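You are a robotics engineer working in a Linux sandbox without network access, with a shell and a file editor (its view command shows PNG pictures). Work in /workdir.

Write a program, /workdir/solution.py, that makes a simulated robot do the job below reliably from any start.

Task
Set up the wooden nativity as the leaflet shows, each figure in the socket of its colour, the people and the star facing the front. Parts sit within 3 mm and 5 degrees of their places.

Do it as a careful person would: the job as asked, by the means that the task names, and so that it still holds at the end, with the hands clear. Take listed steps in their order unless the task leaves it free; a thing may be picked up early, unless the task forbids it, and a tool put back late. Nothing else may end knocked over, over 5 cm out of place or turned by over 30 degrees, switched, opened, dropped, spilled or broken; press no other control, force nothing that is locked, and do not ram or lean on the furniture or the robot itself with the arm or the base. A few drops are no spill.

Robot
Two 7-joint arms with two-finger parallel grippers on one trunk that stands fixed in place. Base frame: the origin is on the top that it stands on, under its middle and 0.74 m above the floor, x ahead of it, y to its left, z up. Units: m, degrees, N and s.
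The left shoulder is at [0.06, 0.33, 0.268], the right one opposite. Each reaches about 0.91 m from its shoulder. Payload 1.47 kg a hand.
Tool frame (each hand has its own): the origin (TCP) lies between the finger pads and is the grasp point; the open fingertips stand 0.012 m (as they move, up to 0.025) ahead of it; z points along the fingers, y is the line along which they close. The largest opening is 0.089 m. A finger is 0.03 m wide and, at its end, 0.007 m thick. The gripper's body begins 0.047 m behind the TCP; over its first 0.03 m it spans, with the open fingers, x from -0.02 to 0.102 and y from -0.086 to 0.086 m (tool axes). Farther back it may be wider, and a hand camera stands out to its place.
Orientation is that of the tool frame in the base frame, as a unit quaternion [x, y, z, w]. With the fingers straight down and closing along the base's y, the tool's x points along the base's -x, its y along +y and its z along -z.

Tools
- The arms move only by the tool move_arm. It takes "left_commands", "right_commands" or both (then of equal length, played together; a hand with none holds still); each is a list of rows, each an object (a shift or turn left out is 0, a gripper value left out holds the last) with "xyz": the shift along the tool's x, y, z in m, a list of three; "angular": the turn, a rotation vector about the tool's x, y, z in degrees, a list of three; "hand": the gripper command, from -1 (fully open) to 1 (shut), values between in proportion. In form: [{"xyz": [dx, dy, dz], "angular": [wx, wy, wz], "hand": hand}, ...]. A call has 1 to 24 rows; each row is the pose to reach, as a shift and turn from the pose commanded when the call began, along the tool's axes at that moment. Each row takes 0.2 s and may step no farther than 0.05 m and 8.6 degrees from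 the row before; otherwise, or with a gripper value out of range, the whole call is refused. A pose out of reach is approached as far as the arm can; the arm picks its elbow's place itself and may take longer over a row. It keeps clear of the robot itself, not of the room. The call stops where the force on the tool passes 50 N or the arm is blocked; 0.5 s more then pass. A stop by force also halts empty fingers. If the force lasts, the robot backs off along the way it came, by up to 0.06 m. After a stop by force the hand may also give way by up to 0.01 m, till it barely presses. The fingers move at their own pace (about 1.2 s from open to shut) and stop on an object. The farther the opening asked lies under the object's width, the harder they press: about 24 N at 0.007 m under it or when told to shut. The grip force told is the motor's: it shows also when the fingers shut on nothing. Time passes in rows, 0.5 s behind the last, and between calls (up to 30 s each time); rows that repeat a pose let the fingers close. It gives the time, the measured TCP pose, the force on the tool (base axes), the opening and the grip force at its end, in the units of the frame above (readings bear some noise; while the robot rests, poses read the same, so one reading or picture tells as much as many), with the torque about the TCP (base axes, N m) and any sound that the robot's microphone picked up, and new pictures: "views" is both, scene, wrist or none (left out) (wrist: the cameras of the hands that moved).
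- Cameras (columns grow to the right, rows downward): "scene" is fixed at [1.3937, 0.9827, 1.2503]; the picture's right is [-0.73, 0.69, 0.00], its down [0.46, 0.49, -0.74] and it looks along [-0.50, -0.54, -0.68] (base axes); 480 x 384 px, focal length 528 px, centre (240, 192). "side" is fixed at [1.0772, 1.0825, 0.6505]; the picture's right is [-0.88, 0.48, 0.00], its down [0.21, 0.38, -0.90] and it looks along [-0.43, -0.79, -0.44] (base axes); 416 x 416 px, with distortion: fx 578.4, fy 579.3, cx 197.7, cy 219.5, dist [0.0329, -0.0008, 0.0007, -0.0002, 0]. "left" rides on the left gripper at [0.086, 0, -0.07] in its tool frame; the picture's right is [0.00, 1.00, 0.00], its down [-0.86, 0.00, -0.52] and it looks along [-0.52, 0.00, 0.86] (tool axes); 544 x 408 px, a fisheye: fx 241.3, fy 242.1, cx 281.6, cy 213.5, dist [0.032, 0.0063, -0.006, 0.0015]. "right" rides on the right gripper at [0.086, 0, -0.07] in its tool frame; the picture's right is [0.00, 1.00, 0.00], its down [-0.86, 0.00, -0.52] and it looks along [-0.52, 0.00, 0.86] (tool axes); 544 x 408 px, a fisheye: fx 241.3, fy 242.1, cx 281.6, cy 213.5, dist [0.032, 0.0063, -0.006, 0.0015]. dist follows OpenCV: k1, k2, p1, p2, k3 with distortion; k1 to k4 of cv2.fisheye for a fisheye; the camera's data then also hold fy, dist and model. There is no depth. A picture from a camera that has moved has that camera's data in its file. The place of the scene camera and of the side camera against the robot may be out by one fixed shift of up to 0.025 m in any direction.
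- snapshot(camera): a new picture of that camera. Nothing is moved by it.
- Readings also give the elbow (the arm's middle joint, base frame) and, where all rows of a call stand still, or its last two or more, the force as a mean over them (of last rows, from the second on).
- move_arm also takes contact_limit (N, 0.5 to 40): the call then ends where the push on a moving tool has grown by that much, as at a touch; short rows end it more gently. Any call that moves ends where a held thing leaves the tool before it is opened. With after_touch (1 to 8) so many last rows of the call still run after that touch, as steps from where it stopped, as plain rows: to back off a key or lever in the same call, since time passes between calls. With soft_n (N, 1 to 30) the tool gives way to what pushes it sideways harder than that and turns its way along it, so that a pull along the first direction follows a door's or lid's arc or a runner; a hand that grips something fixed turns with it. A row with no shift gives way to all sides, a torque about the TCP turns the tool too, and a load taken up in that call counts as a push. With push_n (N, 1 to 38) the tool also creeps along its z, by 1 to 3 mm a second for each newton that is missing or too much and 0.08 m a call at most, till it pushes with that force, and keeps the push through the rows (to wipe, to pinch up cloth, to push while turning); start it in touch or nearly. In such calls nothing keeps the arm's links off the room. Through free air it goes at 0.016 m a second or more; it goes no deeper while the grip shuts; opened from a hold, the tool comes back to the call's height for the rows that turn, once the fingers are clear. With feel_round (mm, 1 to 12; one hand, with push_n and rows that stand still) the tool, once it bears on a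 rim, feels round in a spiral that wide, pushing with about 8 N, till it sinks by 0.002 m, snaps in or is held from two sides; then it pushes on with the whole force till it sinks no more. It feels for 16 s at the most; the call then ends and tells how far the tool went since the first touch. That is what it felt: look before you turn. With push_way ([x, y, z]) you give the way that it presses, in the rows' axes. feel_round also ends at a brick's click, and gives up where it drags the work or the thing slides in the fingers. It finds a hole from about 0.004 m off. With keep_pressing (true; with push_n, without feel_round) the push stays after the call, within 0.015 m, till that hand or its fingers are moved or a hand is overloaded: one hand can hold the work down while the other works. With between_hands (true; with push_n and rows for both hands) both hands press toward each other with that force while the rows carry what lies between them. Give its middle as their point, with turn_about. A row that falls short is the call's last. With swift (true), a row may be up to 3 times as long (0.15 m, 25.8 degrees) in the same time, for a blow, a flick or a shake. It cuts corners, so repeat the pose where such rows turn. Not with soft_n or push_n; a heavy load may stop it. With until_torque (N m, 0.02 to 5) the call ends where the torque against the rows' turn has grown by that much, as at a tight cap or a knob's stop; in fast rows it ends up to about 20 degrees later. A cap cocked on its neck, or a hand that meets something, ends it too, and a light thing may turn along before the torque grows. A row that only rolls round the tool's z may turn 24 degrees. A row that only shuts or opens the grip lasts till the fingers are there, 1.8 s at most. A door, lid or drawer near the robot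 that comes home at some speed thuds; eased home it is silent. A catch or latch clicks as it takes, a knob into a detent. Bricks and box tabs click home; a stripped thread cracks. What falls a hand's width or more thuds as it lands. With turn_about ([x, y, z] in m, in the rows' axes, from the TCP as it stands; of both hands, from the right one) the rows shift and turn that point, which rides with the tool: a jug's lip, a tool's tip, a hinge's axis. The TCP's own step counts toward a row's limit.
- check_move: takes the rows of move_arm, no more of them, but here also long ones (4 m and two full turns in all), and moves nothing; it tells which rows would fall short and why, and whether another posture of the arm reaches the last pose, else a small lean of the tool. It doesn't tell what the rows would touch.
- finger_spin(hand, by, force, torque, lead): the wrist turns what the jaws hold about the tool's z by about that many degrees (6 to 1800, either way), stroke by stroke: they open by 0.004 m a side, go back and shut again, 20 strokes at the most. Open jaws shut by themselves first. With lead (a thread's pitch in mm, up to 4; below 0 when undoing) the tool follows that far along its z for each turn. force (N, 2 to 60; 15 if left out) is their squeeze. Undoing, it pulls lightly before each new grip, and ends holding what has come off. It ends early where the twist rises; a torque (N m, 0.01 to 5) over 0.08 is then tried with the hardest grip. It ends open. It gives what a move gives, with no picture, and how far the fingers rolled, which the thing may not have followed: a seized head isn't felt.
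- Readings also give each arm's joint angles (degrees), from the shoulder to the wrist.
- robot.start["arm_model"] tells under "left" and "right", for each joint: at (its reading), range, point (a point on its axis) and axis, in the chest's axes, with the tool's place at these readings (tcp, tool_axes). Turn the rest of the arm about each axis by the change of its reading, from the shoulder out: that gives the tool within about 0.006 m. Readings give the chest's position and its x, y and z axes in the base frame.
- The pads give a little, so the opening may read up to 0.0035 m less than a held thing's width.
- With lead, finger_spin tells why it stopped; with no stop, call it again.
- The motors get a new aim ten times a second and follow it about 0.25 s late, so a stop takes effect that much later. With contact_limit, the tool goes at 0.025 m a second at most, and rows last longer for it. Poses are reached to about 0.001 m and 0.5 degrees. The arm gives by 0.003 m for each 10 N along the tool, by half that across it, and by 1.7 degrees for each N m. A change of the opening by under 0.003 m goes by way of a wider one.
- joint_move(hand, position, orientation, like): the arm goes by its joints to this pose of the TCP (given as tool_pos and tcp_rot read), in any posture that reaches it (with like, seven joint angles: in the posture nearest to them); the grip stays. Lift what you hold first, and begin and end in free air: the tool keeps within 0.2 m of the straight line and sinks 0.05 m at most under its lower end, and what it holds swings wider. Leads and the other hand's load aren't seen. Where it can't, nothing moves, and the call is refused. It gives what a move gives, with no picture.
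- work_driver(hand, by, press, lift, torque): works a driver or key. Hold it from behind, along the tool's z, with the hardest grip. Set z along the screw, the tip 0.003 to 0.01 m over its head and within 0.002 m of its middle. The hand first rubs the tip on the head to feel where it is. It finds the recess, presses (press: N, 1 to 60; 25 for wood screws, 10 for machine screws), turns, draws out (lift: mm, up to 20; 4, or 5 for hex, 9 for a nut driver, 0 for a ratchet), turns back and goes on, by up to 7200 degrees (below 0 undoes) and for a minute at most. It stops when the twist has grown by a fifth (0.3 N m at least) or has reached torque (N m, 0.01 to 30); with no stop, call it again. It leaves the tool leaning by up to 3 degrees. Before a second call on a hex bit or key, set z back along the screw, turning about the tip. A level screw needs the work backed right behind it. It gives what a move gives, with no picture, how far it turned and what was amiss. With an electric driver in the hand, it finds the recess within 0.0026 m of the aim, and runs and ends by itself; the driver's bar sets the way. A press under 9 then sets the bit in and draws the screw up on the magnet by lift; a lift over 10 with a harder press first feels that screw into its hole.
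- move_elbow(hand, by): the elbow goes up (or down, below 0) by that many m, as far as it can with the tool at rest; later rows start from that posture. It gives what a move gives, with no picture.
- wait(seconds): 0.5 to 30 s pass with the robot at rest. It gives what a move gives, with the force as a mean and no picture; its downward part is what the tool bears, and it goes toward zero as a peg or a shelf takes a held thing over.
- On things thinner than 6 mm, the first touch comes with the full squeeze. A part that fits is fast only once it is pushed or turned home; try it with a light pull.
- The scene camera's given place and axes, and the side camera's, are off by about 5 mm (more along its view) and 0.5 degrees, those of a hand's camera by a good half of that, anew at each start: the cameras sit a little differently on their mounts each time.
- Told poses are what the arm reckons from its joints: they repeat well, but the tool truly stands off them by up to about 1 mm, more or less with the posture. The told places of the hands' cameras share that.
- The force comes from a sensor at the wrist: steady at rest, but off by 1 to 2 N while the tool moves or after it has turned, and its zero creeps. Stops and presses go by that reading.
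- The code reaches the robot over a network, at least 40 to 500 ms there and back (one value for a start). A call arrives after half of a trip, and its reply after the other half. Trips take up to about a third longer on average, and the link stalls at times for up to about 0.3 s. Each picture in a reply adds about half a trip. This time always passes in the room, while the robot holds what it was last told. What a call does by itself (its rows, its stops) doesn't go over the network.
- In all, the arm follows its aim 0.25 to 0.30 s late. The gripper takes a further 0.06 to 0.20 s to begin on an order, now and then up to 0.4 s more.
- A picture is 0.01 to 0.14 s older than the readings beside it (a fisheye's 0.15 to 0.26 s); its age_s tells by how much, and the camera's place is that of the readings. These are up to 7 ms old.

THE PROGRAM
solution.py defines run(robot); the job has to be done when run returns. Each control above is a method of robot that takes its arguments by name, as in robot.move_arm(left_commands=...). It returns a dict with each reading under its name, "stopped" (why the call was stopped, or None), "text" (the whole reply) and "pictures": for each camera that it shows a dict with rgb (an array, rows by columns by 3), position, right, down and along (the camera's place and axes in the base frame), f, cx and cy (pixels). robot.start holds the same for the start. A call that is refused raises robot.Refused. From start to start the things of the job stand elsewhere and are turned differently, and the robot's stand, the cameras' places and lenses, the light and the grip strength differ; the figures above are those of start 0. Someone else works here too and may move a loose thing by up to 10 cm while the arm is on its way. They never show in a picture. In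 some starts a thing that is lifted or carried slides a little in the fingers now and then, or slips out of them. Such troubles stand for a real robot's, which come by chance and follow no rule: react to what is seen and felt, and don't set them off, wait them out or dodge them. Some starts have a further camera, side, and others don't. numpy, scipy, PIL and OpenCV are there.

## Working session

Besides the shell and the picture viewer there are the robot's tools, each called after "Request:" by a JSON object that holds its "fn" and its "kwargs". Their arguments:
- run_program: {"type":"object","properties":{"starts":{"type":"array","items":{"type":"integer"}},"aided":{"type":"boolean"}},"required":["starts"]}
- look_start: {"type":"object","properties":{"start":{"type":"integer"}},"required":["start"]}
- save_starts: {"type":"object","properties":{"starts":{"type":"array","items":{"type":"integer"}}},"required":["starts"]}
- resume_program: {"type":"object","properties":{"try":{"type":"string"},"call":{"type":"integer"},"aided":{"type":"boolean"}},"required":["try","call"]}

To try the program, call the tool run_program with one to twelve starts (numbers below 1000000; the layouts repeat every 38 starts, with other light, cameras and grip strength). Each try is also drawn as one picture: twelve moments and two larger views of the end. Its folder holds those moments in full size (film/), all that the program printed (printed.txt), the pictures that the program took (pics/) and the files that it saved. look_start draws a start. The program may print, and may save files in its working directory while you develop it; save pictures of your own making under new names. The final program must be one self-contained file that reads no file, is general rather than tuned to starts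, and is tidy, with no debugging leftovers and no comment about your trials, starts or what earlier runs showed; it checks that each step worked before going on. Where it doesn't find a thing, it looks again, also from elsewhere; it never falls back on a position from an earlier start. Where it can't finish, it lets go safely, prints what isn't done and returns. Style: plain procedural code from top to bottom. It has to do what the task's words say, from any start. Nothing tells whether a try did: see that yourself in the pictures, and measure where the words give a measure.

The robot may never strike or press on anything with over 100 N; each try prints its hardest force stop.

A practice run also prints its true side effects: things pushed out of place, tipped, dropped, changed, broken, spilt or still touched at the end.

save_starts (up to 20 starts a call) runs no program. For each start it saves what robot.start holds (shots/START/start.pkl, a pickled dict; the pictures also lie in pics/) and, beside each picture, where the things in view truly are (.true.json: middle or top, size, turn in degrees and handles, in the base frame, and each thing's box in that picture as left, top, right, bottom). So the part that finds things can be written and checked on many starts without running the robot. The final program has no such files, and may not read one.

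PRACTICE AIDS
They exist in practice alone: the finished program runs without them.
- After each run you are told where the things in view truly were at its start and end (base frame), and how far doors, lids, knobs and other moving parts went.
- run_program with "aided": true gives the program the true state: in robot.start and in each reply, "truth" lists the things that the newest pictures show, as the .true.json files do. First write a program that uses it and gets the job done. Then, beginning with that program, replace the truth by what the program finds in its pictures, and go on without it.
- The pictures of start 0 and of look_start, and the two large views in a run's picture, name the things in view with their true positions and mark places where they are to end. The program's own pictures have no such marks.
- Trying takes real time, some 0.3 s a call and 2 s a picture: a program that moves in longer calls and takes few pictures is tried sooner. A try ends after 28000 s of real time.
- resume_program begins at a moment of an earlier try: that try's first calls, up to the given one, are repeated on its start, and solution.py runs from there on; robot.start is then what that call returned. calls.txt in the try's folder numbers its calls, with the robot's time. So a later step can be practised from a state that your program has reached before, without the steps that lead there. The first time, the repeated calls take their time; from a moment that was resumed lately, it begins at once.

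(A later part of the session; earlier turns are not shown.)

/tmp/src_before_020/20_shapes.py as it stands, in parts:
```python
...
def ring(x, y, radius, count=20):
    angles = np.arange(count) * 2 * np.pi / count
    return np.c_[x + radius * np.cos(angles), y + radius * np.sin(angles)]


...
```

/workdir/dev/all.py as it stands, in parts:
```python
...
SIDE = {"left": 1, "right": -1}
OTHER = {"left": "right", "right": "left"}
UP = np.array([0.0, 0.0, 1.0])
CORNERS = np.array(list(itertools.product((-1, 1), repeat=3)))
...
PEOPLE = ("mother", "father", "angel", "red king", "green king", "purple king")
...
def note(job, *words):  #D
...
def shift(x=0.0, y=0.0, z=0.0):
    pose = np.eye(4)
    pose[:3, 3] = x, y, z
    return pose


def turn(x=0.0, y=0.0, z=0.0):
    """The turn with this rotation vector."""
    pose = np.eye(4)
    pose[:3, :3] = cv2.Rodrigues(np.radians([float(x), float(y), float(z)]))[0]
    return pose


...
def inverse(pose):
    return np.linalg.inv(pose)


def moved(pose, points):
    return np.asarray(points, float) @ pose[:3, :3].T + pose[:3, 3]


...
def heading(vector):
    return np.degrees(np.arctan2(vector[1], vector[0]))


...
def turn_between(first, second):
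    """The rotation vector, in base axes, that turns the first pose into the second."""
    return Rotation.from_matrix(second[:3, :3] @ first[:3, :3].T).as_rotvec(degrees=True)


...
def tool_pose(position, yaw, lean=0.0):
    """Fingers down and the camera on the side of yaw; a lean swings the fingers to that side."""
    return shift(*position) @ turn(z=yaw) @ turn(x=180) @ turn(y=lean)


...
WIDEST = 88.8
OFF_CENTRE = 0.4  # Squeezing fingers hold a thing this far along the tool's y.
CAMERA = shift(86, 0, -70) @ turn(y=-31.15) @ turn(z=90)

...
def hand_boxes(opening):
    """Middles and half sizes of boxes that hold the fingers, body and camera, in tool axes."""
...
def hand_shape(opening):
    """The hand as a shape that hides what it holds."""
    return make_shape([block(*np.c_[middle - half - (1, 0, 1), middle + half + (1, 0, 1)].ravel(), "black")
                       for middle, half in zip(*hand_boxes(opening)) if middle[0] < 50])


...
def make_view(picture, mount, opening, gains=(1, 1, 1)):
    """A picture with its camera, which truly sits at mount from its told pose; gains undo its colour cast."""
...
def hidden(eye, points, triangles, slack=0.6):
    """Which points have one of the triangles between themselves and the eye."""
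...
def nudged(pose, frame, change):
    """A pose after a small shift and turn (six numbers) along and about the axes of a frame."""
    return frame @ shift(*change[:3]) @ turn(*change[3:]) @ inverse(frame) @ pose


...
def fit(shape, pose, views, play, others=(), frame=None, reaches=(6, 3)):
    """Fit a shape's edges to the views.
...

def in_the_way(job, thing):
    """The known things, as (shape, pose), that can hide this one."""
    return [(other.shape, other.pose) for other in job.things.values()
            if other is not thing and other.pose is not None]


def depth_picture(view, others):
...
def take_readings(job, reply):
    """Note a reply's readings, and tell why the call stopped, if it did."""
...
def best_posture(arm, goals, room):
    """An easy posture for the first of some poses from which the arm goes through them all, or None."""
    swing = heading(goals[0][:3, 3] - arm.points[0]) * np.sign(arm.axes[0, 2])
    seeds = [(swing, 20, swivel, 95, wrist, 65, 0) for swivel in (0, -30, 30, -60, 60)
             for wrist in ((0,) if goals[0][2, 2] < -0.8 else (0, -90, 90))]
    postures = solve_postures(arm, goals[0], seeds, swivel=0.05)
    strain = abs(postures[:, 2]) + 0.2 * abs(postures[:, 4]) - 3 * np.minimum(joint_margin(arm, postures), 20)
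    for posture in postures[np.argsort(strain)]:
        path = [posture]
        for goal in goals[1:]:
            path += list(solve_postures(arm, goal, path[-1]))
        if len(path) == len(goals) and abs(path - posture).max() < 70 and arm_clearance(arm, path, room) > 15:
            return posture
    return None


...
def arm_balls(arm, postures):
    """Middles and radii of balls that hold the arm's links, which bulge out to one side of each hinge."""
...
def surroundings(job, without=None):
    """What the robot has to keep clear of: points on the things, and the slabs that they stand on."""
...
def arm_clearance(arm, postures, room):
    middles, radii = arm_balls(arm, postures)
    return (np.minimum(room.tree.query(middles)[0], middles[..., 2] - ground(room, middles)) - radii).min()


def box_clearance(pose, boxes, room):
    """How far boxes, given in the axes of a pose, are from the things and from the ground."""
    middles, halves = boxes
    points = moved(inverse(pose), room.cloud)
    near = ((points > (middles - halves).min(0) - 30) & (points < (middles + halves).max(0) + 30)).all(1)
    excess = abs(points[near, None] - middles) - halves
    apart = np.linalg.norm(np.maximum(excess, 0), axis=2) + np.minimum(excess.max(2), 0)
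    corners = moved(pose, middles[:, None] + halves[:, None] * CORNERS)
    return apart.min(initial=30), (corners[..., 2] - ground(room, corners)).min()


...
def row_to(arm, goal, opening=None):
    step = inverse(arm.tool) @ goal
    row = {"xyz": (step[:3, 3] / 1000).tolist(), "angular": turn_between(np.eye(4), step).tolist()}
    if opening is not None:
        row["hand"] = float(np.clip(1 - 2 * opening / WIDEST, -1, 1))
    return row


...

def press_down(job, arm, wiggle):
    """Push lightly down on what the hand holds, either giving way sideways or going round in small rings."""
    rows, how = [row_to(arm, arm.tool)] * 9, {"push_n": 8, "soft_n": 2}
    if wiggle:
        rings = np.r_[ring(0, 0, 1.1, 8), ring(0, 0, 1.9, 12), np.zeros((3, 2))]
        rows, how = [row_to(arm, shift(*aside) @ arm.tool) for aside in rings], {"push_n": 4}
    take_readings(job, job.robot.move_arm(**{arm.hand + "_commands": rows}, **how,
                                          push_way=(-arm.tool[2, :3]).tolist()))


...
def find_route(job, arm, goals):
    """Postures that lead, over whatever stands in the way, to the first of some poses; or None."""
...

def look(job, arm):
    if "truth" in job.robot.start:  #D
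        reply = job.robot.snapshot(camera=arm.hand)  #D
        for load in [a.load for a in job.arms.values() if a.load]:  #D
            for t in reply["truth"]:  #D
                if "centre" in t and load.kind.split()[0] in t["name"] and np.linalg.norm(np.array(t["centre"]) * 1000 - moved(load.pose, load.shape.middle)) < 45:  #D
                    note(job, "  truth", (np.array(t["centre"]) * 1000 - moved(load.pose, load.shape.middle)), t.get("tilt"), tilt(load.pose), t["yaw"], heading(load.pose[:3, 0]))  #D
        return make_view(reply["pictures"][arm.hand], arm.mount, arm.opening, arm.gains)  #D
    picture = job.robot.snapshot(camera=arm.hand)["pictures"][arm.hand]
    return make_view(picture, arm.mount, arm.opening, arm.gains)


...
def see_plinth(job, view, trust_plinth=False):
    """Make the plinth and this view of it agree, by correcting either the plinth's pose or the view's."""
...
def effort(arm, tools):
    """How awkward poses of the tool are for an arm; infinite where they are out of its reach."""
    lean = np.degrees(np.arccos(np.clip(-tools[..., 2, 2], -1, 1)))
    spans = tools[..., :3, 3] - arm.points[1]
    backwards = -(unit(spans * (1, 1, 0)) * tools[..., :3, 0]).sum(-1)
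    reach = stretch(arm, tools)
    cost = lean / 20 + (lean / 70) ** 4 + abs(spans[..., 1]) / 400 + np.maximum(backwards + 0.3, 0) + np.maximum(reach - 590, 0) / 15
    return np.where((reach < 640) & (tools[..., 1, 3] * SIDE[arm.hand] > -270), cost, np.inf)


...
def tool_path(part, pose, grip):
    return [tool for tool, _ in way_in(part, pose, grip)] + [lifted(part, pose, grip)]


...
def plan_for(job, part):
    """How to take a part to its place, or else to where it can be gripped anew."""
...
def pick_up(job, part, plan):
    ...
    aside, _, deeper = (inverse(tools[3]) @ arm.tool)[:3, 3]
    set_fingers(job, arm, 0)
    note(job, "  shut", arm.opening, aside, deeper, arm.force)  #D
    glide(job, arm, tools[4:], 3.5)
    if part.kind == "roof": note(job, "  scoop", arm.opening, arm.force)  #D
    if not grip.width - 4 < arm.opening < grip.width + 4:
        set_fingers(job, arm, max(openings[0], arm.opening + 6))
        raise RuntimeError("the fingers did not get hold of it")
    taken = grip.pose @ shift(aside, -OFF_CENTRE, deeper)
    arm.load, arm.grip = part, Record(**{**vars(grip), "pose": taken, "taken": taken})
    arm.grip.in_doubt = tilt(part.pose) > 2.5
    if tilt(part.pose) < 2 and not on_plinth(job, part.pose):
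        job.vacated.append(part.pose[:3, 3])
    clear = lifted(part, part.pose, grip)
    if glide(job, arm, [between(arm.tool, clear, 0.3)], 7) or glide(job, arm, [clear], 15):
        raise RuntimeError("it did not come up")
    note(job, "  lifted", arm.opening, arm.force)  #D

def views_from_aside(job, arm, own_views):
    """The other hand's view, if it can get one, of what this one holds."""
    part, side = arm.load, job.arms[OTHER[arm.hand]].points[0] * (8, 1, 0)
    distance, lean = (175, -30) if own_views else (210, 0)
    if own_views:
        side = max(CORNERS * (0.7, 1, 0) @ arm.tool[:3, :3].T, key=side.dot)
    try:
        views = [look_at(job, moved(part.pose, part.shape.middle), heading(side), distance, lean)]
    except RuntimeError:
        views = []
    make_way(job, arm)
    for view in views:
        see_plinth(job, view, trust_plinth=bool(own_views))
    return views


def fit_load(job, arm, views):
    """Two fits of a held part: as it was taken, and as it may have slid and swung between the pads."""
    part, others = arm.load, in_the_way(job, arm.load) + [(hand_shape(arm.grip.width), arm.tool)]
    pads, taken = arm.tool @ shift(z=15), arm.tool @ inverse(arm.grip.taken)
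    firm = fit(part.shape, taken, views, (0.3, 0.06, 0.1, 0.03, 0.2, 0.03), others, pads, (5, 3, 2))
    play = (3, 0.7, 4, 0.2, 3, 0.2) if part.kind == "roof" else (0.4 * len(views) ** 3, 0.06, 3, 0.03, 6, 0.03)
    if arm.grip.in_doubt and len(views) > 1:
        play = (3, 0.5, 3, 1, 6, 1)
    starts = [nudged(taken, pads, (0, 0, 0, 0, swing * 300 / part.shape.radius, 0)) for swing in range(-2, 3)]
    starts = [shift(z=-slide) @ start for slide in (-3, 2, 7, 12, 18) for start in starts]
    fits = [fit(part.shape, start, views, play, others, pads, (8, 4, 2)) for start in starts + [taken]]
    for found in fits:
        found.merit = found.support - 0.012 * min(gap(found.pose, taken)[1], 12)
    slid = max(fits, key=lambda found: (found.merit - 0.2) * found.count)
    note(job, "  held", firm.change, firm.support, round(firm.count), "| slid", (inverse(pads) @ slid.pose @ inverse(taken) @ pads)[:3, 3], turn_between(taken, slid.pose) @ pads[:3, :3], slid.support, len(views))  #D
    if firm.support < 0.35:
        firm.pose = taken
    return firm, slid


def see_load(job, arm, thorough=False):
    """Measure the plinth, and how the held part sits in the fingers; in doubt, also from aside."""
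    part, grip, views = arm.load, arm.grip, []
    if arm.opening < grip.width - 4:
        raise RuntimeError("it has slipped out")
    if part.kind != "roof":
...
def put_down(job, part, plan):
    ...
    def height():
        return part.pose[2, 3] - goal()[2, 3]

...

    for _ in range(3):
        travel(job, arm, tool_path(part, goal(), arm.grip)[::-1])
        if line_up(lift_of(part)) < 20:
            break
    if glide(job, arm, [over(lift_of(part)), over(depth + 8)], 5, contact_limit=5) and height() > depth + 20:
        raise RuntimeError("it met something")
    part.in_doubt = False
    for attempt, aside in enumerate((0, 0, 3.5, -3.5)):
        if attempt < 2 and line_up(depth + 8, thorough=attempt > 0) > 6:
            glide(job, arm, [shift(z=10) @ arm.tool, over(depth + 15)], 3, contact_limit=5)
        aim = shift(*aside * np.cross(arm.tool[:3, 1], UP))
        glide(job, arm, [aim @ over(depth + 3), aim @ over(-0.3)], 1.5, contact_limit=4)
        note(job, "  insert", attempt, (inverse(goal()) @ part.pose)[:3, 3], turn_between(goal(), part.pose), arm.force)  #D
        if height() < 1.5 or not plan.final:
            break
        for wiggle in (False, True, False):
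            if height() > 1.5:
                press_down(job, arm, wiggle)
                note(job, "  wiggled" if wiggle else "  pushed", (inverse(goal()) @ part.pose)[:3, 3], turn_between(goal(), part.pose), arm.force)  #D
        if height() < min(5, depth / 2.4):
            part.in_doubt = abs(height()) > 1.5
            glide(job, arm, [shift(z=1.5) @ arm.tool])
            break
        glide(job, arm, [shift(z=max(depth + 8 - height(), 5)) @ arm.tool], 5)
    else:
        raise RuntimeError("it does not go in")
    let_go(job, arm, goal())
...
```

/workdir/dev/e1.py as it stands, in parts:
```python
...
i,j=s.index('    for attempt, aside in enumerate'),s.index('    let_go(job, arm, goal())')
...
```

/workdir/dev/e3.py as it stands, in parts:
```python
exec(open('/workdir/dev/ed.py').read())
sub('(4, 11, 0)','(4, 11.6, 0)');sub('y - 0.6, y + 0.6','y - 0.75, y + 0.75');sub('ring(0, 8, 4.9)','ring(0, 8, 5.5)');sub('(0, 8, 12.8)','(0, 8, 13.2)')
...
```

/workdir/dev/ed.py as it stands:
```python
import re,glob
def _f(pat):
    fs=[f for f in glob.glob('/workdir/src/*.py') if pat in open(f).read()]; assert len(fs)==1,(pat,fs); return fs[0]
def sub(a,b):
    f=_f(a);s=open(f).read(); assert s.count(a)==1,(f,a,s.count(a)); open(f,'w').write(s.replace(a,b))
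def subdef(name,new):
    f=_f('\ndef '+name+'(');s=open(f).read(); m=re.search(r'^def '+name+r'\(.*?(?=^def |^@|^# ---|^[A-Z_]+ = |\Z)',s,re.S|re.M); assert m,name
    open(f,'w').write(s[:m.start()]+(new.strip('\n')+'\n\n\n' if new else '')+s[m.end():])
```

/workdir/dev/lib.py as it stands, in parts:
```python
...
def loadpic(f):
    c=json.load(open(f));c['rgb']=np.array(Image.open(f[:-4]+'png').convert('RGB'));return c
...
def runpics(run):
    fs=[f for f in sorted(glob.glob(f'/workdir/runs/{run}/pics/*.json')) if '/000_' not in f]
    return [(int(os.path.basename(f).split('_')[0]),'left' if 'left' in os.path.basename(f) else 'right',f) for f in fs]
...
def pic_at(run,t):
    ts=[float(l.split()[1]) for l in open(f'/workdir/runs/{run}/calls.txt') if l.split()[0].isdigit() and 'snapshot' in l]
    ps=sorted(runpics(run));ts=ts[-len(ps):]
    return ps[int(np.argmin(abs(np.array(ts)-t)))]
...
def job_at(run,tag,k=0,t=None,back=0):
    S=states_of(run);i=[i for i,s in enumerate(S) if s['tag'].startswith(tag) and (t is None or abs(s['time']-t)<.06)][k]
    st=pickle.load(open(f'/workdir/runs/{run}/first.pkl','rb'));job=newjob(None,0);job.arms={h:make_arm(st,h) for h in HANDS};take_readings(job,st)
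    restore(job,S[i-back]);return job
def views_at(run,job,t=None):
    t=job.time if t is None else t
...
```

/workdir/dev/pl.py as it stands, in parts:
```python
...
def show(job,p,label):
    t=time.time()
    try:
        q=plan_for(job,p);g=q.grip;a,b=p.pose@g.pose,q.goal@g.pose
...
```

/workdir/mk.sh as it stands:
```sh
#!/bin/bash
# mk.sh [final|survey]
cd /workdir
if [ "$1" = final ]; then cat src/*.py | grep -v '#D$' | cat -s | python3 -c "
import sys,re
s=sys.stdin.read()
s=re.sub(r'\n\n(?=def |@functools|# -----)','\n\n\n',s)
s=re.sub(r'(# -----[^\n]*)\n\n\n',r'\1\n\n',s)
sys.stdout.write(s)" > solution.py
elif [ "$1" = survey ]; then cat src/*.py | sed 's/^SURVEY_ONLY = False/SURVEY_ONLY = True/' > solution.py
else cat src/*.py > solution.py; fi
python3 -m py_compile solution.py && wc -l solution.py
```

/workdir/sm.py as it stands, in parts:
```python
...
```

```bash
cd /workdir && cat > /tmp/e2.py <<'EOF'
exec(open('/workdir/dev/ed.py').read())
sub('''def look(job, arm):
''','''def look(job, arm):
    """A hand's view, once the arm has come fully to rest."""
    take_readings(job, job.robot.wait(seconds=0.5))
''')
sub('''OFF_CENTRE = 0.4  # Squeezing fingers hold a thing this far along the tool's y.
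''','')
sub('shift(aside, -OFF_CENTRE, deeper)','shift(aside, 0, deeper)')
subdef('fit_load','''
def fit_load(job, arm, views):
    """Two fits of a held part: as it was taken, and as it may have slid and swung between the pads."""
    part, others = arm.load, in_the_way(job, arm.load) + [(hand_shape(arm.grip.width), arm.tool)]
    taken, pads = arm.tool @ inverse(arm.grip.taken), arm.grip.taken @ shift(z=15)
    if part.kind == "roof":
        pads, tight, loose = taken @ pads, (0.3, 0.3, 0.3, 0.03, 0.2, 0.03), (3, 0.7, 4, 0.2, 3, 0.2)
    else:
        pads = taken @ shift(z=pads[2, 3]) @ turn(z=heading(pads[:3, 1]) - 90)
        roll = 4 if part.kind in PEOPLE else 0.03
        tight, loose = (0.3, 0.25, 0.1, 0.03, 0.2, roll), (0.4 * len(views) ** 3, 0.25, 3, 0.03, 6, roll)
        if arm.grip.in_doubt and len(views) > 1:
            loose = (3, 0.5, 3, 1, 6, roll + 1)
    firm = fit(part.shape, taken, views, tight, others, pads, (5, 3, 2))
    starts = [nudged(taken, pads, (0, 0, 0, 0, swing * 300 / part.shape.radius, 0)) for swing in range(-2, 3)]
    starts = [shift(z=-slide) @ start for slide in (-3, 2, 7, 12, 18) for start in starts]
    fits = [fit(part.shape, start, views, loose, others, pads, (8, 4, 2)) for start in starts + [taken]]
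    for found in fits:
        found.merit = found.support - 0.012 * min(abs(turn_between(taken, found.pose) @ pads[:3, 1]), 12)
    slid = max(fits, key=lambda found: (found.merit - 0.2) * found.count)
    note(job, "  held", firm.change, firm.support, round(firm.count), "| slid", (inverse(pads) @ slid.pose @ inverse(taken) @ pads)[:3, 3], turn_between(taken, slid.pose) @ pads[:3, :3], slid.support, len(views))  #D
    if firm.support < 0.35:
        firm.pose = taken
    return firm, slid
''')
subdef('press_down','''
def press_down(job, arm, radius):
    """Push lightly down on what the hand holds: going round in a small ring, or else giving way sideways."""
    rows, how = [row_to(arm, arm.tool)] * 9, {"push_n": 8, "soft_n": 2}
    if radius:
        asides = np.r_[np.zeros((2, 2)), ring(0, 0, radius, round(4 + 4 * radius)), [(radius, 0)], np.zeros((2, 2))]
        rows, how = [row_to(arm, shift(*aside) @ arm.tool) for aside in asides], {"push_n": 4}
    take_readings(job, job.robot.move_arm(**{arm.hand + "_commands": rows}, **how,
                                          push_way=(-arm.tool[2, :3]).tolist()))
''')
sub('''    for attempt, aside in enumerate((0, 0, 3.5, -3.5)):
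''','''    for attempt, (along, across) in enumerate(((0, 0), (0, 0), (3.2, 0), (-3.2, 0), (0, 2.5), (0, -2.5))):
''')
sub('''aim = shift(*aside * np.cross(arm.tool[:3, 1], UP))''','''aim = shift(*along * np.cross(arm.tool[:3, 1], UP) + across * arm.tool[:3, 1])''')
sub('''        for wiggle in (False, True, False):
            if height() > 1.5:
                press_down(job, arm, wiggle)
                note(job, "  wiggled" if wiggle else''','''        rim = max(height(), depth - 1)
        for step, radius in enumerate((1.2, 2.2, 0, 1.5)):
            if height() > 1.5 and (step < 2 or height() < rim - 2):
                press_down(job, arm, radius)
                note(job, "  wiggled" if radius else''')
sub('''        if len(path) == len(goals) and abs(path - posture).max() < 70 and arm_clearance(arm, path, room) > 15:
            return posture
''','''        if (len(path) == len(goals) and abs(path - posture).max() < 70
                and arm_clearance(arm, path, room) > 15 and elbow_is_tucked_in(arm, path)):
            return posture
''')
sub('''def box_clearance(''','''def elbow_is_tucked_in(arm, postures):
    """The hands' cameras never see what is behind the shoulders, so nothing may stick out far there."""
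    middles, radii = arm_balls(arm, postures)
    spans = (middles - arm.points[1])[..., :2]
    return ((spans[..., 0] > radii) | (np.linalg.norm(spans, axis=-1) + radii < 190)).all()


def box_clearance(''')
sub('''    cost = lean / 20 + (lean / 70) ** 4 + abs(spans[..., 1]) / 400 + np.maximum(backwards + 0.3, 0) + np.maximum(reach - 590, 0) / 15
''','''    cost = lean / 20 + (lean / 70) ** 4 + abs(spans[..., 1]) / 400 + np.maximum(backwards + 0.3, 0)
    cost += np.maximum(reach - 590, 0) / 15 + np.maximum(230 - reach, 0) / 20
''')
EOF
python3 /tmp/e2.py; grep -n "^def ring" -A4 src/20_shapes.py; cat > /tmp/p3.py <<'EOF'
exec(open('/workdir/dev/pl.py').read().split("if sys.argv")[0])
job=job_at('023_start163','===== manger');p=job.things['manger'];show(job,p,'163');q=plan_for(job,p);print(best_posture(q.arm,tool_path(p,p.pose,q.grip),surroundings(job,p)))
for a in job.arms.values(): print(best_posture(a,[tool_pose((370, 470 * SIDE[a.hand], 290), 25 * SIDE[a.hand])],surroundings(job)),[best_posture(a,[tool_pose((x, y * SIDE[a.hand], z), yaw * SIDE[a.hand])],surroundings(job)) is not None for x, y, z, yaw in ((570, 190, 200, -20), (600, 340, 180, 0), (540, 470, 200, 25), (430, 320, 200, 0), (380, 470, 200, 90))])
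import re
for d in sorted(glob.glob('/workdir/runs/02[03]_*')):
    for l in open(d+'/log.txt'):
        w=l.split()
        if len(w)>2 and w[1]=='travel':
            p,q=[np.array(x.split(),float) for x in re.findall(r'\[([^\]]*)\]',l)]
            if not elbow_is_tucked_in(job.arms[w[2]],q) and '163' not in d: print(d[-3:],l.strip())
VERB=1;r='023_start162'
for t,t2 in((804.9,812.9),(1027.4,1033.8)):
    job=job_at(r,'held',t=t);arm=job.arms['left'];v=views_at(r,job);fit_load(job,arm,[v])
    c,h,f=[x for x in sorted(runpics(r)) if x[0]>pic_at(r,t+.2)[0]][0];v2=make_view(loadpic(f),job.arms[h].mount,88.8,job.arms[h].gains);see_plinth(job,v2,True);fit_load(job,arm,[v,v2])
EOF
timeout 250 python3 /tmp/p3.py
```

```text
39:def ring(x, y, radius, count=20):
40-    angles = np.arange(count) * 2 * np.pi / count
41-    return np.c_[x + radius * np.cos(angles), y + radius * np.sin(angles)]
42-
43-
163 manger left final w24 c1.0 lean 15->15 tip [ 0.  -0.9 19.6] n5 tot 4.5 0s
[  6.35 -26.44  -0.01 161.39   3.64  59.78  10.07]
[-24.27 -27.11  -0.   132.44  -0.02  74.68   0.72] [True, True, True, True, True]
[-24.31 -27.12  -0.   132.46   0.03  74.65   0.67] [True, True, True, True, True]
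t46 59.2   travel left [294. 371. 106.] [ -10.  -38.   -0.  171.   -0.   47. -100.] 0 34.1 8
t59 330.8   travel left [408. 336. 150.] [  -2.  -33.   -0.  173.  -25.   12. -146.] 1 4.9 2
t59 337.6   travel left [409. 336. 150.] [  -3.  -33.    1.  173.  -25.   12. -146.] 2 2.8 2
t68 697.1   travel right [ 355. -478.  100.] [-66.   5.  -0. 174. 113.  80. -89.] 5 2.9 8
t68 795.3   travel right [ 350. -340.  108.] [  25.  -28.  -30.  162.  -19.   44. -165.] 1 7.2 8
164 267.4   travel left [398. 368. 150.] [  -7.  -36.   -1.  175.  -14.   11. -163.] 5 5.1 1
164 274.2   travel left [398. 367. 150.] [  -6.  -36.   -2.  175.  -15.   11. -162.] 3 2.6 1
  held [ 0.05 -0.48  0.02 -0.    0.03  1.28] 0.24 191 | slid [ 0.72 -0.71  0.  ] [-0.   15.47 11.27] 0.48 1
  plinth [ 0.79 -1.06 -0.46 -0.13  0.16 -0.7 ] 0.65 167
  held [ 0.05 -0.48  0.02 -0.    0.03  1.28] 0.24 191 | slid [ 0.86 -0.99 -0.06] [ 0.   15.81  9.08] 0.48 2
  held [-0.55 -1.09 -0.01  0.    0.17  0.58] 0.48 172 | slid [-0.54 -1.21 -0.23] [ 0.09  3.14 -1.32] 0.55 1
  plinth [ 1.31 -1.95 -0.38 -0.07  0.05 -0.33] 0.76 190
  held [-0.55 -1.09 -0.01  0.    0.17  0.58] 0.48 172 | slid [-1.91 -1.11  1.33] [0.   1.66 0.36] 0.55 2
```

```bash
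cd /workdir && cat > /tmp/e2.py <<'EOF'
exec(open('/workdir/dev/ed.py').read())
sub('((spans[..., 0] > radii) | (np.linalg.norm(spans, axis=-1) + radii < 190))','((spans[..., 0] > radii - 50) | (np.linalg.norm(spans, axis=-1) + radii < 200))')
subdef('look_at','''
def look_at(job, point, side, distance, best_lean=0, wide=True, blocked=lambda eye: 0):
    """A view of a point, with a free hand, from as near to this side of it as can be done.

    blocked tells, for a place of the camera, how large a share of what matters is hidden from there.
    """
    options = []
    for swing, (lean, dip), farther in itertools.product(
            (0, -20, 20, -45, 45, -75, 75, -120, 120),
            ((0, 0), (-30, 0), (-20, 0), (-10, -4), (20, 6), (35, 6)), (0, 25, 60, 130)):
        tool = tool_pose(point, side + swing, lean)
        tool = tool @ shift(*-moved(CAMERA @ turn(x=-dip), (0, 0, distance + farther)))
        cost = abs(swing) / 15 + farther / 50 + abs(lean - best_lean) / 5 + 20 * blocked(moved(tool, CAMERA[:3, 3]))
        options += [(cost + effort(arm, tool) + 1.5 * arm.parked, arm, tool)
                    for arm in job.arms.values() if not arm.load]
    room = surroundings(job)
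    for cost, arm, tool in sorted(options, key=lambda option: option[0]):
        if (cost < np.inf and min(box_clearance(tool, hand_boxes(arm.opening), room)) > 14
                and best_posture(arm, [tool], room) is not None):
            make_way(job, arm)
            for view in look_from(job, arm, [tool], wide):
                return view
    raise RuntimeError("there is nowhere to look from")
''')
subdef('views_from_aside','''
def views_from_aside(job, arm, own_views):
    """The other hand's view, if it can get one, of what this one holds."""
    part, side = arm.load, job.arms[OTHER[arm.hand]].points[0] * (8, 1, 0)
    screens = np.concatenate([moved(pose, shape.solid) for shape, pose in in_the_way(job, part)])
    spots = moved(part.pose, part.shape.skin.points[:40])

    def blocked(eye):
        return hidden(eye, spots, screens).mean()

    distance, lean = (175, -30) if own_views else (210, 0)
    if own_views:
        side = max(CORNERS * (0.7, 1, 0) @ arm.tool[:3, :3].T, key=side.dot)
    try:
        views = [look_at(job, moved(part.pose, part.shape.middle), heading(side), distance, lean, blocked=blocked)]
    except RuntimeError:
        views = []
    make_way(job, arm)
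    for view in views:
        see_plinth(job, view, trust_plinth=bool(own_views))
    return views
''')
sub('''    part, others = arm.load, in_the_way(job, arm.load) + [(hand_shape(arm.grip.width), arm.tool)]
''','''    part, others = arm.load, in_the_way(job, arm.load)
''')
subdef('in_the_way','''
def in_the_way(job, thing):
    """What can hide a thing, as (shape, pose): the other known things, and the hand that holds it."""
    return ([(other.shape, other.pose) for other in job.things.values() if other is not thing and other.pose is not None]
            + [(hand_shape(arm.grip.width), arm.tool) for arm in job.arms.values() if arm.load is thing])
''')
EOF
python3 /tmp/e2.py; grep -n "skin" src/20_shapes.py | head; cat > /tmp/p3.py <<'EOF'
exec(open('/workdir/dev/lib.py').read())
def look_from(job,arm,poses,wide):
    if find_route(job,arm,poses): job.T=poses[0];return [1]
    return []
make_way=see_plinth=lambda *a,**k:None
for r,t in(('023_start162',804.9),('023_start162',1027.4),('023_start159',800.4),('020_start46',388.5),('020_start46',459.6)):
    job=job_at(r,'held',t=t);arm=next(a for a in job.arms.values() if a.load);p=arm.load;t0=time.time();views_from_aside(job,arm,[1]);eye=moved(job.T,CAMERA[:3,3])
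    screens = np.concatenate([moved(pose, shape.solid) for shape, pose in in_the_way(job, p)])
    print(p.name,len(screens),round(time.time()-t0,1),moved(inverse(arm.tool),eye),hidden(eye,moved(p.pose,p.shape.skin.points[:400]),screens).mean())
EOF
timeout 250 python3 /tmp/p3.py
```

```text
16:    "skin": [(66, 34, 6), (155, 105, 50), (185, 140, 100)],
120:    """Join solids and patches into one shape, with points along its edges and over its skin."""
157:    skin = Record(points=points, normals=normals[face], paints=paints[face], area=weights.sum())
161:        skin.paints[(u > 0) & (v > 0) & (u + v < 1) & (abs(height) < 1)] = paints[i]
168:    return Record(corners=corners, normals=normals, solid=corners[~flat], edges=edges, skin=skin,
177:    eyes = [on_round(ring(x, 55.3, 1.1, 6), 9.2, "black", "skin") for x in (-3.3, 3.3)]
180:    return make_shape([body, ball(9, (0, 0, 54), "skin"), on_round(bib, 12.3, "skin", robe)]
221:    marks.append(on_top(ring(0, 8, 5.5), 14.3, "skin", "pink"))
222:    return make_shape([bundle, ball(5.1, (0, 8, 13.2), "skin")] + marks)
angel 6872 6.9 [-121.   -242.32 -131.12] 0.83
red king 6960 1.2 [-259.04  -92.56 -137.18] 0.15
llama 7632 12.1 [ 265.68  -45.28 -120.97] 0.15
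wall 7700 2.6 [ 154.51 -218.83  -99.47] 0.205
left fence 7616 4.2 [  69.4  -256.97 -115.  ] 0.3325
```

```bash
cd /workdir && cat > /tmp/e2.py <<'EOF'
exec(open('/workdir/dev/ed.py').read())
sub('''        return hidden(eye, spots, screens).mean()
''','''        share = hidden(eye, spots, screens).mean()
        return 20 * share if share < 0.7 else np.inf
''')
sub('+ 20 * blocked(moved','+ blocked(moved')
sub('blocked tells, for a place of the camera, how large a share of what matters is hidden from there.','blocked gives, for a place of the camera, a cost for what is hidden from there.')
EOF
python3 /tmp/e2.py; ./mk.sh; cat > s2.sh <<'EOF'
#!/bin/bash
/workdir/sm.py $1 | sed 's/| [a-z ]*: i-\?[01]\/([^)]*) \?|/|/g; s/| [a-z ]*: i-\?[01]\/([^)]*) \?|/|/g; s/| [a-z ]*: i[0-9]* w-\?[01]\/([^)]*) \?|/|w|/g'
EOF
chmod +x s2.sh
```

```text
2085 solution.py
```

Request:
{"fn": "run_program", "kwargs": {"starts": [201,167,170,171,174,175]}}

```text
start 201: the program ran to its end; ended at 1159 s after 755 calls; force stops 0; side effects: none; picture: runs/025_start201/film.png
truly, at the start (base frame, m): nativity plinth middle [0.513, -0.035, 0.01], turned 90.0 degrees; painted back wall middle [0.452, -0.358, 0.057], turned 93.0 degrees; little fence middle [0.505, -0.405, 0.036], turned 93.0 degrees; stable post middle [0.482, -0.467, 0.066], turned 93.0 degrees; little fence middle [0.499, -0.305, 0.036], turned 93.0 degrees; stable post middle [0.47, -0.247, 0.066], turned 93.0 degrees; straw roof middle [0.639, -0.348, 0.031], turned 93.0 degrees; flowered gable middle [0.677, -0.058, 0.027], turned -103.0 degrees; gilt star middle [0.547, -0.253, 0.03], turned 93.0 degrees; mother figure middle [0.513, 0.27, 0.042], turned 90.0 degrees; father figure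 middle [0.453, 0.345, 0.042], turned 90.0 degrees; angel figure middle [0.452, 0.195, 0.042], turned 90.0 degrees; red king figure middle [0.53, 0.33, 0.042], turned -142.0 degrees; green king figure middle [0.453, 0.27, 0.042], turned 90.0 degrees; purple king figure middle [0.513, 0.195, 0.042], turned 90.0 degrees; llama figure middle [0.573, 0.347, 0.044], turned 90.0 degrees
truly, at the end (base frame, m): nativity plinth middle [0.513, -0.035, 0.01], turned 90.0 degrees; painted back wall middle [0.435, -0.034, 0.057], turned 90.0 degrees; little fence middle [0.436, -0.156, 0.036], turned 90.0 degrees; stable post middle [0.505, -0.107, 0.066], turned 97.0 degrees; little fence middle [0.435, 0.086, 0.036], turned 90.0 degrees; stable post middle [0.506, 0.037, 0.066], turned 79.0 degrees; straw roof middle [0.473, -0.034, 0.109], turned 90.0 degrees; flowered gable middle [0.506, -0.035, 0.139], turned 90.0 degrees; gilt star middle [0.506, -0.035, 0.176], turned 90.0 degrees; mother figure middle [0.473, -0.076, 0.042], turned 88.0 degrees; father figure middle [0.473, 0.006, 0.042], turned 92.0 degrees; angel figure middle [0.568, -0.083, 0.042], turned 91.0 degrees; red king figure middle [0.57, 0.005, 0.042], turned 89.0 degrees; green king figure middle [0.57, 0.051, 0.042], turned 89.0 degrees; purple king figure middle [0.569, 0.095, 0.042], turned 90.0 degrees; llama figure middle [0.569, -0.151, 0.044], turned 90.0 degrees
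The nativity is set up.

start 167: the program ran to its end; ended at 1432 s after 879 calls; force stops 0; side effects: none; picture: runs/025_start167/film.png
truly, at the start (base frame, m): nativity plinth middle [0.536, -0.056, 0.01], turned -176.0 degrees; painted back wall middle [0.431, -0.355, 0.057], turned 90.0 degrees; little fence middle [0.481, -0.405, 0.036], turned 90.0 degrees; stable post middle [0.455, -0.465, 0.066], turned 90.0 degrees; little fence middle [0.481, -0.305, 0.036], turned 90.0 degrees; stable post middle [0.455, -0.245, 0.066], turned 90.0 degrees; straw roof middle [0.618, -0.355, 0.031], turned 90.0 degrees; flowered gable middle [0.32, -0.479, 0.027], turned -97.0 degrees; gilt star middle [0.531, -0.255, 0.03], turned 90.0 degrees; mother figure middle [0.513, 0.27, 0.042], turned 90.0 degrees; father figure middle [0.453, 0.345, 0.042], turned 90.0 degrees; angel figure middle [0.452, 0.195, 0.042], turned 90.0 degrees; red king figure middle [0.513, 0.345, 0.042], turned 90.0 degrees; green king figure middle [0.453, 0.27, 0.042], turned 90.0 degrees; purple king figure middle [0.513, 0.195, 0.042], turned 90.0 degrees; llama figure middle [0.573, 0.347, 0.044], turned 90.0 degrees
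truly, at the end (base frame, m): nativity plinth middle [0.537, -0.057, 0.01], turned -176.0 degrees; painted back wall middle [0.543, -0.134, 0.057], turned -176.0 degrees; little fence middle [0.423, -0.143, 0.036], turned -176.0 degrees; stable post middle [0.467, -0.07, 0.066], turned 83.0 degrees; little fence middle [0.664, -0.125, 0.036], turned 4.0 degrees; stable post middle [0.61, -0.059, 0.066], turned 97.0 degrees; straw roof middle [0.541, -0.097, 0.109], turned -176.0 degrees; flowered gable middle [0.538, -0.065, 0.139], turned -176.0 degrees; gilt star middle [0.538, -0.065, 0.176], turned 4.0 degrees; mother figure middle [0.582, -0.094, 0.042], turned -176.0 degrees; father figure middle [0.499, -0.1, 0.042], turned -176.0 degrees; angel figure middle [0.581, 0.002, 0.042], turned -177.0 degrees; red king figure middle [0.493, -0.003, 0.042], turned -174.0 degrees; green king figure middle [0.448, -0.007, 0.042], turned -177.0 degrees; purple king figure middle [0.404, -0.011, 0.042], turned -176.0 degrees; llama figure middle [0.65, 0.008, 0.044], turned -175.0 degrees
father: it has slipped out
llama: stopped (left hand): the held thing left the tool; the commanded pose is now the measured one
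The nativity is set up.

start 170: the program ran to its end; ended at 22 s after 14 calls; force stops 0; side effects: none; picture: runs/025_start170/film.png
truly, at the start (base frame, m): nativity plinth middle [0.489, 0.057, 0.01], turned 92.0 degrees; painted back wall middle [0.442, -0.254, 0.057], turned 89.0 degrees; little fence middle [0.491, -0.306, 0.036], turned 89.0 degrees; stable post middle [0.463, -0.365, 0.066], turned 89.0 degrees; little fence middle [0.493, -0.206, 0.036], turned 89.0 degrees; stable post middle [0.469, -0.145, 0.066], turned 89.0 degrees; straw roof middle [0.629, -0.259, 0.031], turned 89.0 degrees; flowered gable middle [0.658, 0.055, 0.027], turned -93.0 degrees; gilt star middle [0.535, -0.175, 0.03], turned 56.0 degrees; mother figure middle [0.513, 0.37, 0.042], turned 90.0 degrees; father figure middle [0.47, 0.428, 0.042], turned -57.0 degrees; angel figure middle [0.452, 0.295, 0.042], turned 90.0 degrees; red king figure middle [0.513, 0.445, 0.042], turned 90.0 degrees; green king figure middle [0.453, 0.37, 0.042], turned 90.0 degrees; purple king figure middle [0.513, 0.295, 0.042], turned 90.0 degrees; llama figure middle [0.573, 0.447, 0.044], turned 90.0 degrees
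truly, at the end (base frame, m): nativity plinth middle [0.489, 0.057, 0.01], turned 92.0 degrees; painted back wall middle [0.442, -0.254, 0.057], turned 89.0 degrees; little fence middle [0.491, -0.306, 0.036], turned 89.0 degrees; stable post middle [0.463, -0.365, 0.066], turned 89.0 degrees; little fence middle [0.493, -0.206, 0.036], turned 89.0 degrees; stable post middle [0.469, -0.145, 0.066], turned 89.0 degrees; straw roof middle [0.629, -0.259, 0.031], turned 89.0 degrees; flowered gable middle [0.658, 0.055, 0.027], turned -93.0 degrees; gilt star middle [0.535, -0.175, 0.03], turned 56.0 degrees; mother figure middle [0.513, 0.37, 0.042], turned 90.0 degrees; father figure middle [0.47, 0.428, 0.042], turned -57.0 degrees; angel figure middle [0.452, 0.295, 0.042], turned 90.0 degrees; red king figure middle [0.513, 0.445, 0.042], turned 90.0 degrees; green king figure middle [0.453, 0.37, 0.042], turned 90.0 degrees; purple king figure middle [0.513, 0.295, 0.042], turned 90.0 degrees; llama figure middle [0.573, 0.447, 0.044], turned 90.0 degrees
Stopped: no way is free
The hands could not be taken aside: no way is free
Not done: manger, baby, mother, father, ox, donkey, wall, left fence, right fence, left post, right post, roof, gable, star, llama, angel, red king, green king, purple king

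start 171: the program ran to its end; ended at 1099 s after 724 calls; force stops 0; side effects: none; picture: runs/025_start171/film.png
truly, at the start (base frame, m): nativity plinth middle [0.51, 0.002, 0.01], turned 89.0 degrees; painted back wall middle [0.431, -0.317, 0.057], turned 89.0 degrees; little fence middle [0.48, -0.369, 0.036], turned 89.0 degrees; stable post middle [0.453, -0.428, 0.066], turned 89.0 degrees; little fence middle [0.482, -0.269, 0.036], turned 89.0 degrees; stable post middle [0.457, -0.208, 0.066], turned 89.0 degrees; straw roof middle [0.618, -0.322, 0.031], turned 89.0 degrees; flowered gable middle [0.53, -0.35, 0.035], turned 89.0 degrees; gilt star middle [0.533, -0.22, 0.03], turned 89.0 degrees; mother figure middle [0.513, 0.32, 0.042], turned 90.0 degrees; father figure middle [0.453, 0.395, 0.042], turned 90.0 degrees; angel figure middle [0.452, 0.245, 0.042], turned 90.0 degrees; red king figure middle [0.532, 0.388, 0.042], turned 0.0 degrees; green king figure middle [0.453, 0.32, 0.042], turned 90.0 degrees; purple king figure middle [0.513, 0.245, 0.042], turned 90.0 degrees; llama figure middle [0.573, 0.397, 0.044], turned 90.0 degrees
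truly, at the end (base frame, m): nativity plinth middle [0.51, 0.002, 0.01], turned 89.0 degrees; painted back wall middle [0.433, 0.003, 0.057], turned 89.0 degrees; little fence middle [0.434, 0.124, 0.036], turned 89.0 degrees; stable post middle [0.502, -0.07, 0.066], turned 93.0 degrees; little fence middle [0.431, -0.118, 0.036], turned 89.0 degrees; stable post middle [0.504, 0.074, 0.066], turned 97.0 degrees; straw roof middle [0.471, 0.002, 0.109], turned 89.0 degrees; flowered gable middle [0.502, 0.003, 0.139], turned 89.0 degrees; gilt star middle [0.502, 0.003, 0.176], turned 89.0 degrees; mother figure middle [0.469, -0.039, 0.042], turned 88.0 degrees; father figure middle [0.471, 0.043, 0.042], turned 90.0 degrees; angel figure middle [0.565, -0.047, 0.042], turned 87.0 degrees; red king figure middle [0.567, 0.041, 0.042], turned 88.0 degrees; green king figure middle [0.568, 0.086, 0.042], turned 88.0 degrees; purple king figure middle [0.569, 0.13, 0.042], turned 91.0 degrees; llama figure middle [0.565, -0.116, 0.044], turned 89.0 degrees
manger: it is no longer where it was
purple king: it has turned too far in the fingers
The nativity is set up.

start 174: the program ran to its end; ended at 1214 s after 659 calls; force stops 0; side effects: none; picture: runs/025_start174/film.png
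truly, at the start (base frame, m): nativity plinth middle [0.491, -0.038, 0.01], turned 90.0 degrees; painted back wall middle [0.431, -0.355, 0.057], turned 90.0 degrees; little fence middle [0.481, -0.405, 0.036], turned 90.0 degrees; stable post middle [0.455, -0.465, 0.066], turned 90.0 degrees; little fence middle [0.481, -0.305, 0.036], turned 90.0 degrees; stable post middle [0.455, -0.245, 0.066], turned 90.0 degrees; straw roof middle [0.618, -0.355, 0.031], turned 90.0 degrees; flowered gable middle [0.429, -0.582, 0.027], turned 174.0 degrees; gilt star middle [0.531, -0.255, 0.03], turned 90.0 degrees; mother figure middle [0.503, 0.268, 0.042], turned 97.0 degrees; father figure middle [0.434, 0.335, 0.042], turned 97.0 degrees; angel figure middle [0.452, 0.186, 0.042], turned 97.0 degrees; red king figure middle [0.494, 0.343, 0.042], turned 97.0 degrees; green king figure middle [0.444, 0.261, 0.042], turned 97.0 degrees; purple king figure middle [0.513, 0.194, 0.042], turned 97.0 degrees; llama figure middle [0.553, 0.352, 0.044], turned 97.0 degrees
truly, at the end (base frame, m): nativity plinth middle [0.491, -0.038, 0.01], turned 90.0 degrees; painted back wall middle [0.413, -0.038, 0.057], turned 90.0 degrees; little fence middle [0.413, 0.083, 0.036], turned 90.0 degrees; stable post middle [0.483, -0.11, 0.066], turned 88.0 degrees; little fence middle [0.413, -0.159, 0.036], turned 89.0 degrees; stable post middle [0.483, 0.034, 0.066], turned 100.0 degrees; straw roof middle [0.617, -0.355, 0.031], turned 90.0 degrees; flowered gable middle [0.429, -0.582, 0.027], turned 174.0 degrees; gilt star middle [0.531, -0.255, 0.03], turned 90.0 degrees; mother figure middle [0.451, -0.08, 0.042], turned 92.0 degrees; father figure middle [0.451,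 0.003, 0.042], turned 91.0 degrees; angel figure middle [0.546, -0.087, 0.042], turned 91.0 degrees; red king figure middle [0.547, 0.002, 0.042], turned 93.0 degrees; green king figure middle [0.548, 0.047, 0.042], turned 88.0 degrees; purple king figure middle [0.548, 0.091, 0.042], turned 88.0 degrees; llama figure middle [0.547, -0.155, 0.044], turned 90.0 degrees
manger: the fingers did not get hold of it
roof: no way is free
roof: no way is free
roof: no way is free
roof: no way is free
roof: no way is free
roof: no way is free
Not done: roof, gable, star

start 175: the program ran to its end; ended at 1305 s after 747 calls; force stops 0; side effects: none; picture: runs/025_start175/film.png
truly, at the start (base frame, m): nativity plinth middle [0.513, -0.035, 0.01], turned 90.0 degrees; painted back wall middle [0.434, -0.365, 0.057], turned 88.0 degrees; little fence middle [0.482, -0.416, 0.036], turned 88.0 degrees; stable post middle [0.455, -0.476, 0.066], turned 88.0 degrees; little fence middle [0.485, -0.316, 0.036], turned 88.0 degrees; stable post middle [0.461, -0.256, 0.066], turned 88.0 degrees; straw roof middle [0.621, -0.37, 0.031], turned 88.0 degrees; flowered gable middle [0.533, -0.398, 0.035], turned 88.0 degrees; gilt star middle [0.536, -0.268, 0.03], turned 88.0 degrees; mother figure middle [0.513, 0.27, 0.042], turned 90.0 degrees; father figure middle [0.444, 0.362, 0.042], turned 7.0 degrees; angel figure middle [0.452, 0.195, 0.042], turned 90.0 degrees; red king figure middle [0.513, 0.345, 0.042], turned 90.0 degrees; green king figure middle [0.453, 0.27, 0.042], turned 90.0 degrees; purple king figure middle [0.513, 0.195, 0.042], turned 90.0 degrees; llama figure middle [0.573, 0.347, 0.044], turned 90.0 degrees
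truly, at the end (base frame, m): nativity plinth middle [0.513, -0.035, 0.01], turned 90.0 degrees; painted back wall middle [0.435, -0.035, 0.057], turned 90.0 degrees; little fence middle [0.434, 0.086, 0.036], turned 90.0 degrees; stable post middle [0.505, 0.037, 0.066], turned 96.0 degrees; little fence middle [0.434, -0.156, 0.036], turned 90.0 degrees; stable post middle [0.505, -0.107, 0.066], turned 84.0 degrees; straw roof middle [0.473, -0.035, 0.109], turned 90.0 degrees; flowered gable middle [0.504, -0.035, 0.139], turned 90.0 degrees; gilt star middle [0.505, -0.035, 0.176], turned 90.0 degrees; mother figure middle [0.473, -0.076, 0.042], turned 92.0 degrees; father figure middle [0.473, 0.006, 0.042], turned 92.0 degrees; angel figure middle [0.568, -0.083, 0.042], turned 88.0 degrees; red king figure middle [0.569, 0.005, 0.042], turned 89.0 degrees; green king figure middle [0.569, 0.049, 0.042], turned 90.0 degrees; purple king figure middle [0.569, 0.094, 0.042], turned 88.0 degrees; llama figure middle [0.568, -0.152, 0.044], turned 90.0 degrees
manger: it is no longer where it was
manger: it is no longer where it was
manger: it is no longer where it was
mother: it is no longer where it was
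The nativity is set up.
```

```bash
cd /workdir; ./s2.sh 025
```

```text
025_start167 1428.4 | father: i1/(1.4,155.2) H2 i0/(0.8,10.8) !!403.9 it has slipped out!!/S (10.7,46.8) H2 i1/(1.3,0.6) |w| donkey: H2 i14 w3 w3 p3 w3/(1.6,1.9) | wall: H2 i0/(0.5,0.5) | right fence: i12 w4 w0/(0.3,1.0) |w| roof: via i18/S i0/(2.3,1.9) | gable: H2 i0/(0.7,1.2) | llama: !!1087.3 stopped (left hand): the held thing left the tool;!!/S S S via i-1/H2 i11 w3 w0/(1.0,1.2) | purple king: i1/(1.4,1.1)

025_start170 17.8 

025_start171 1096.8 | manger: !!116.4 it is no longer where it was!!/S H2 i0/(0.5,0.8) | baby: i5 w5 w5 H2 i1/(0.6,0.5) |w| ox: i11 w-0/(1.4,0.9) |w| wall: i10 w0/(1.4,0.5) |w| gable: i0/(1.1,0.7) | star: i1/(0.7,3.0) i0/(0.4,0.8) |w| green king: i11 w-0/(1.5,1.4) | purple king: !!974.3 it has turned too far in the fingers!!/i-0 i11 w0/(1.2,4.3) i1/(1.7,1.6)

025_start174 1212.0 | manger: !!153.3 the fingers did not get hold of it!!/S S i11 w0/(0.5,0.8) |w| wall: H2 i1/(1.4,1.1) | left fence: H2 i-0/(1.0,0.5) |w| roof: !!755.0 no way is free!!/!!761.9 no way is free!!/!!768.7 no way is free!!/!!774.9 no way is free!!/!!781.9 no way is free!! |w| red king: i-0/(1.2,5.2) i0/(1.4,4.7) i-0/(1.4,5.7) i1/(1.3,2.8) | roof: !!1192.1 no way is free!!

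025_start175 1303.2 | manger: !!134.9 it is no longer where it was!!/!!145.8 it is no longer where it was!!/!!156.3 it is no longer where it was!!/H2 i-0/(0.3,0.3) | mother: i0/(1.3,4.9) !!323.6 it is no longer where it was!!/(1.6,4.1) i-0/(1.3,2.1) |w| left fence: i12 w1/(0.7,0.3) | roof: i1/(0.7,1.9) | star: i1/(0.5,4.0) i0/(0.9,5.1) i1/(0.4,4.1) i1/(0.2,0.7) | green king: i1/(1.6,1.7) | purple king: i0/(1.5,1.8)

025_start201 1157.5 | father: i0/(1.1,4.0) i1/(1.3,3.7) i0/(1.2,3.2) i1/(1.0,4.0) i1/(1.1,3.9) i1/(1.4,2.2) |w| left fence: i12 w2 w0/(1.1,0.6) |w| left post: i11 w1/(0.2,0.1) | star: i1/(0.6,1.0) |w| red king: i11 w-0/(1.1,41.5) i1/(0.8,2.1) | purple king: i10 w0/(1.4,0.2)
```

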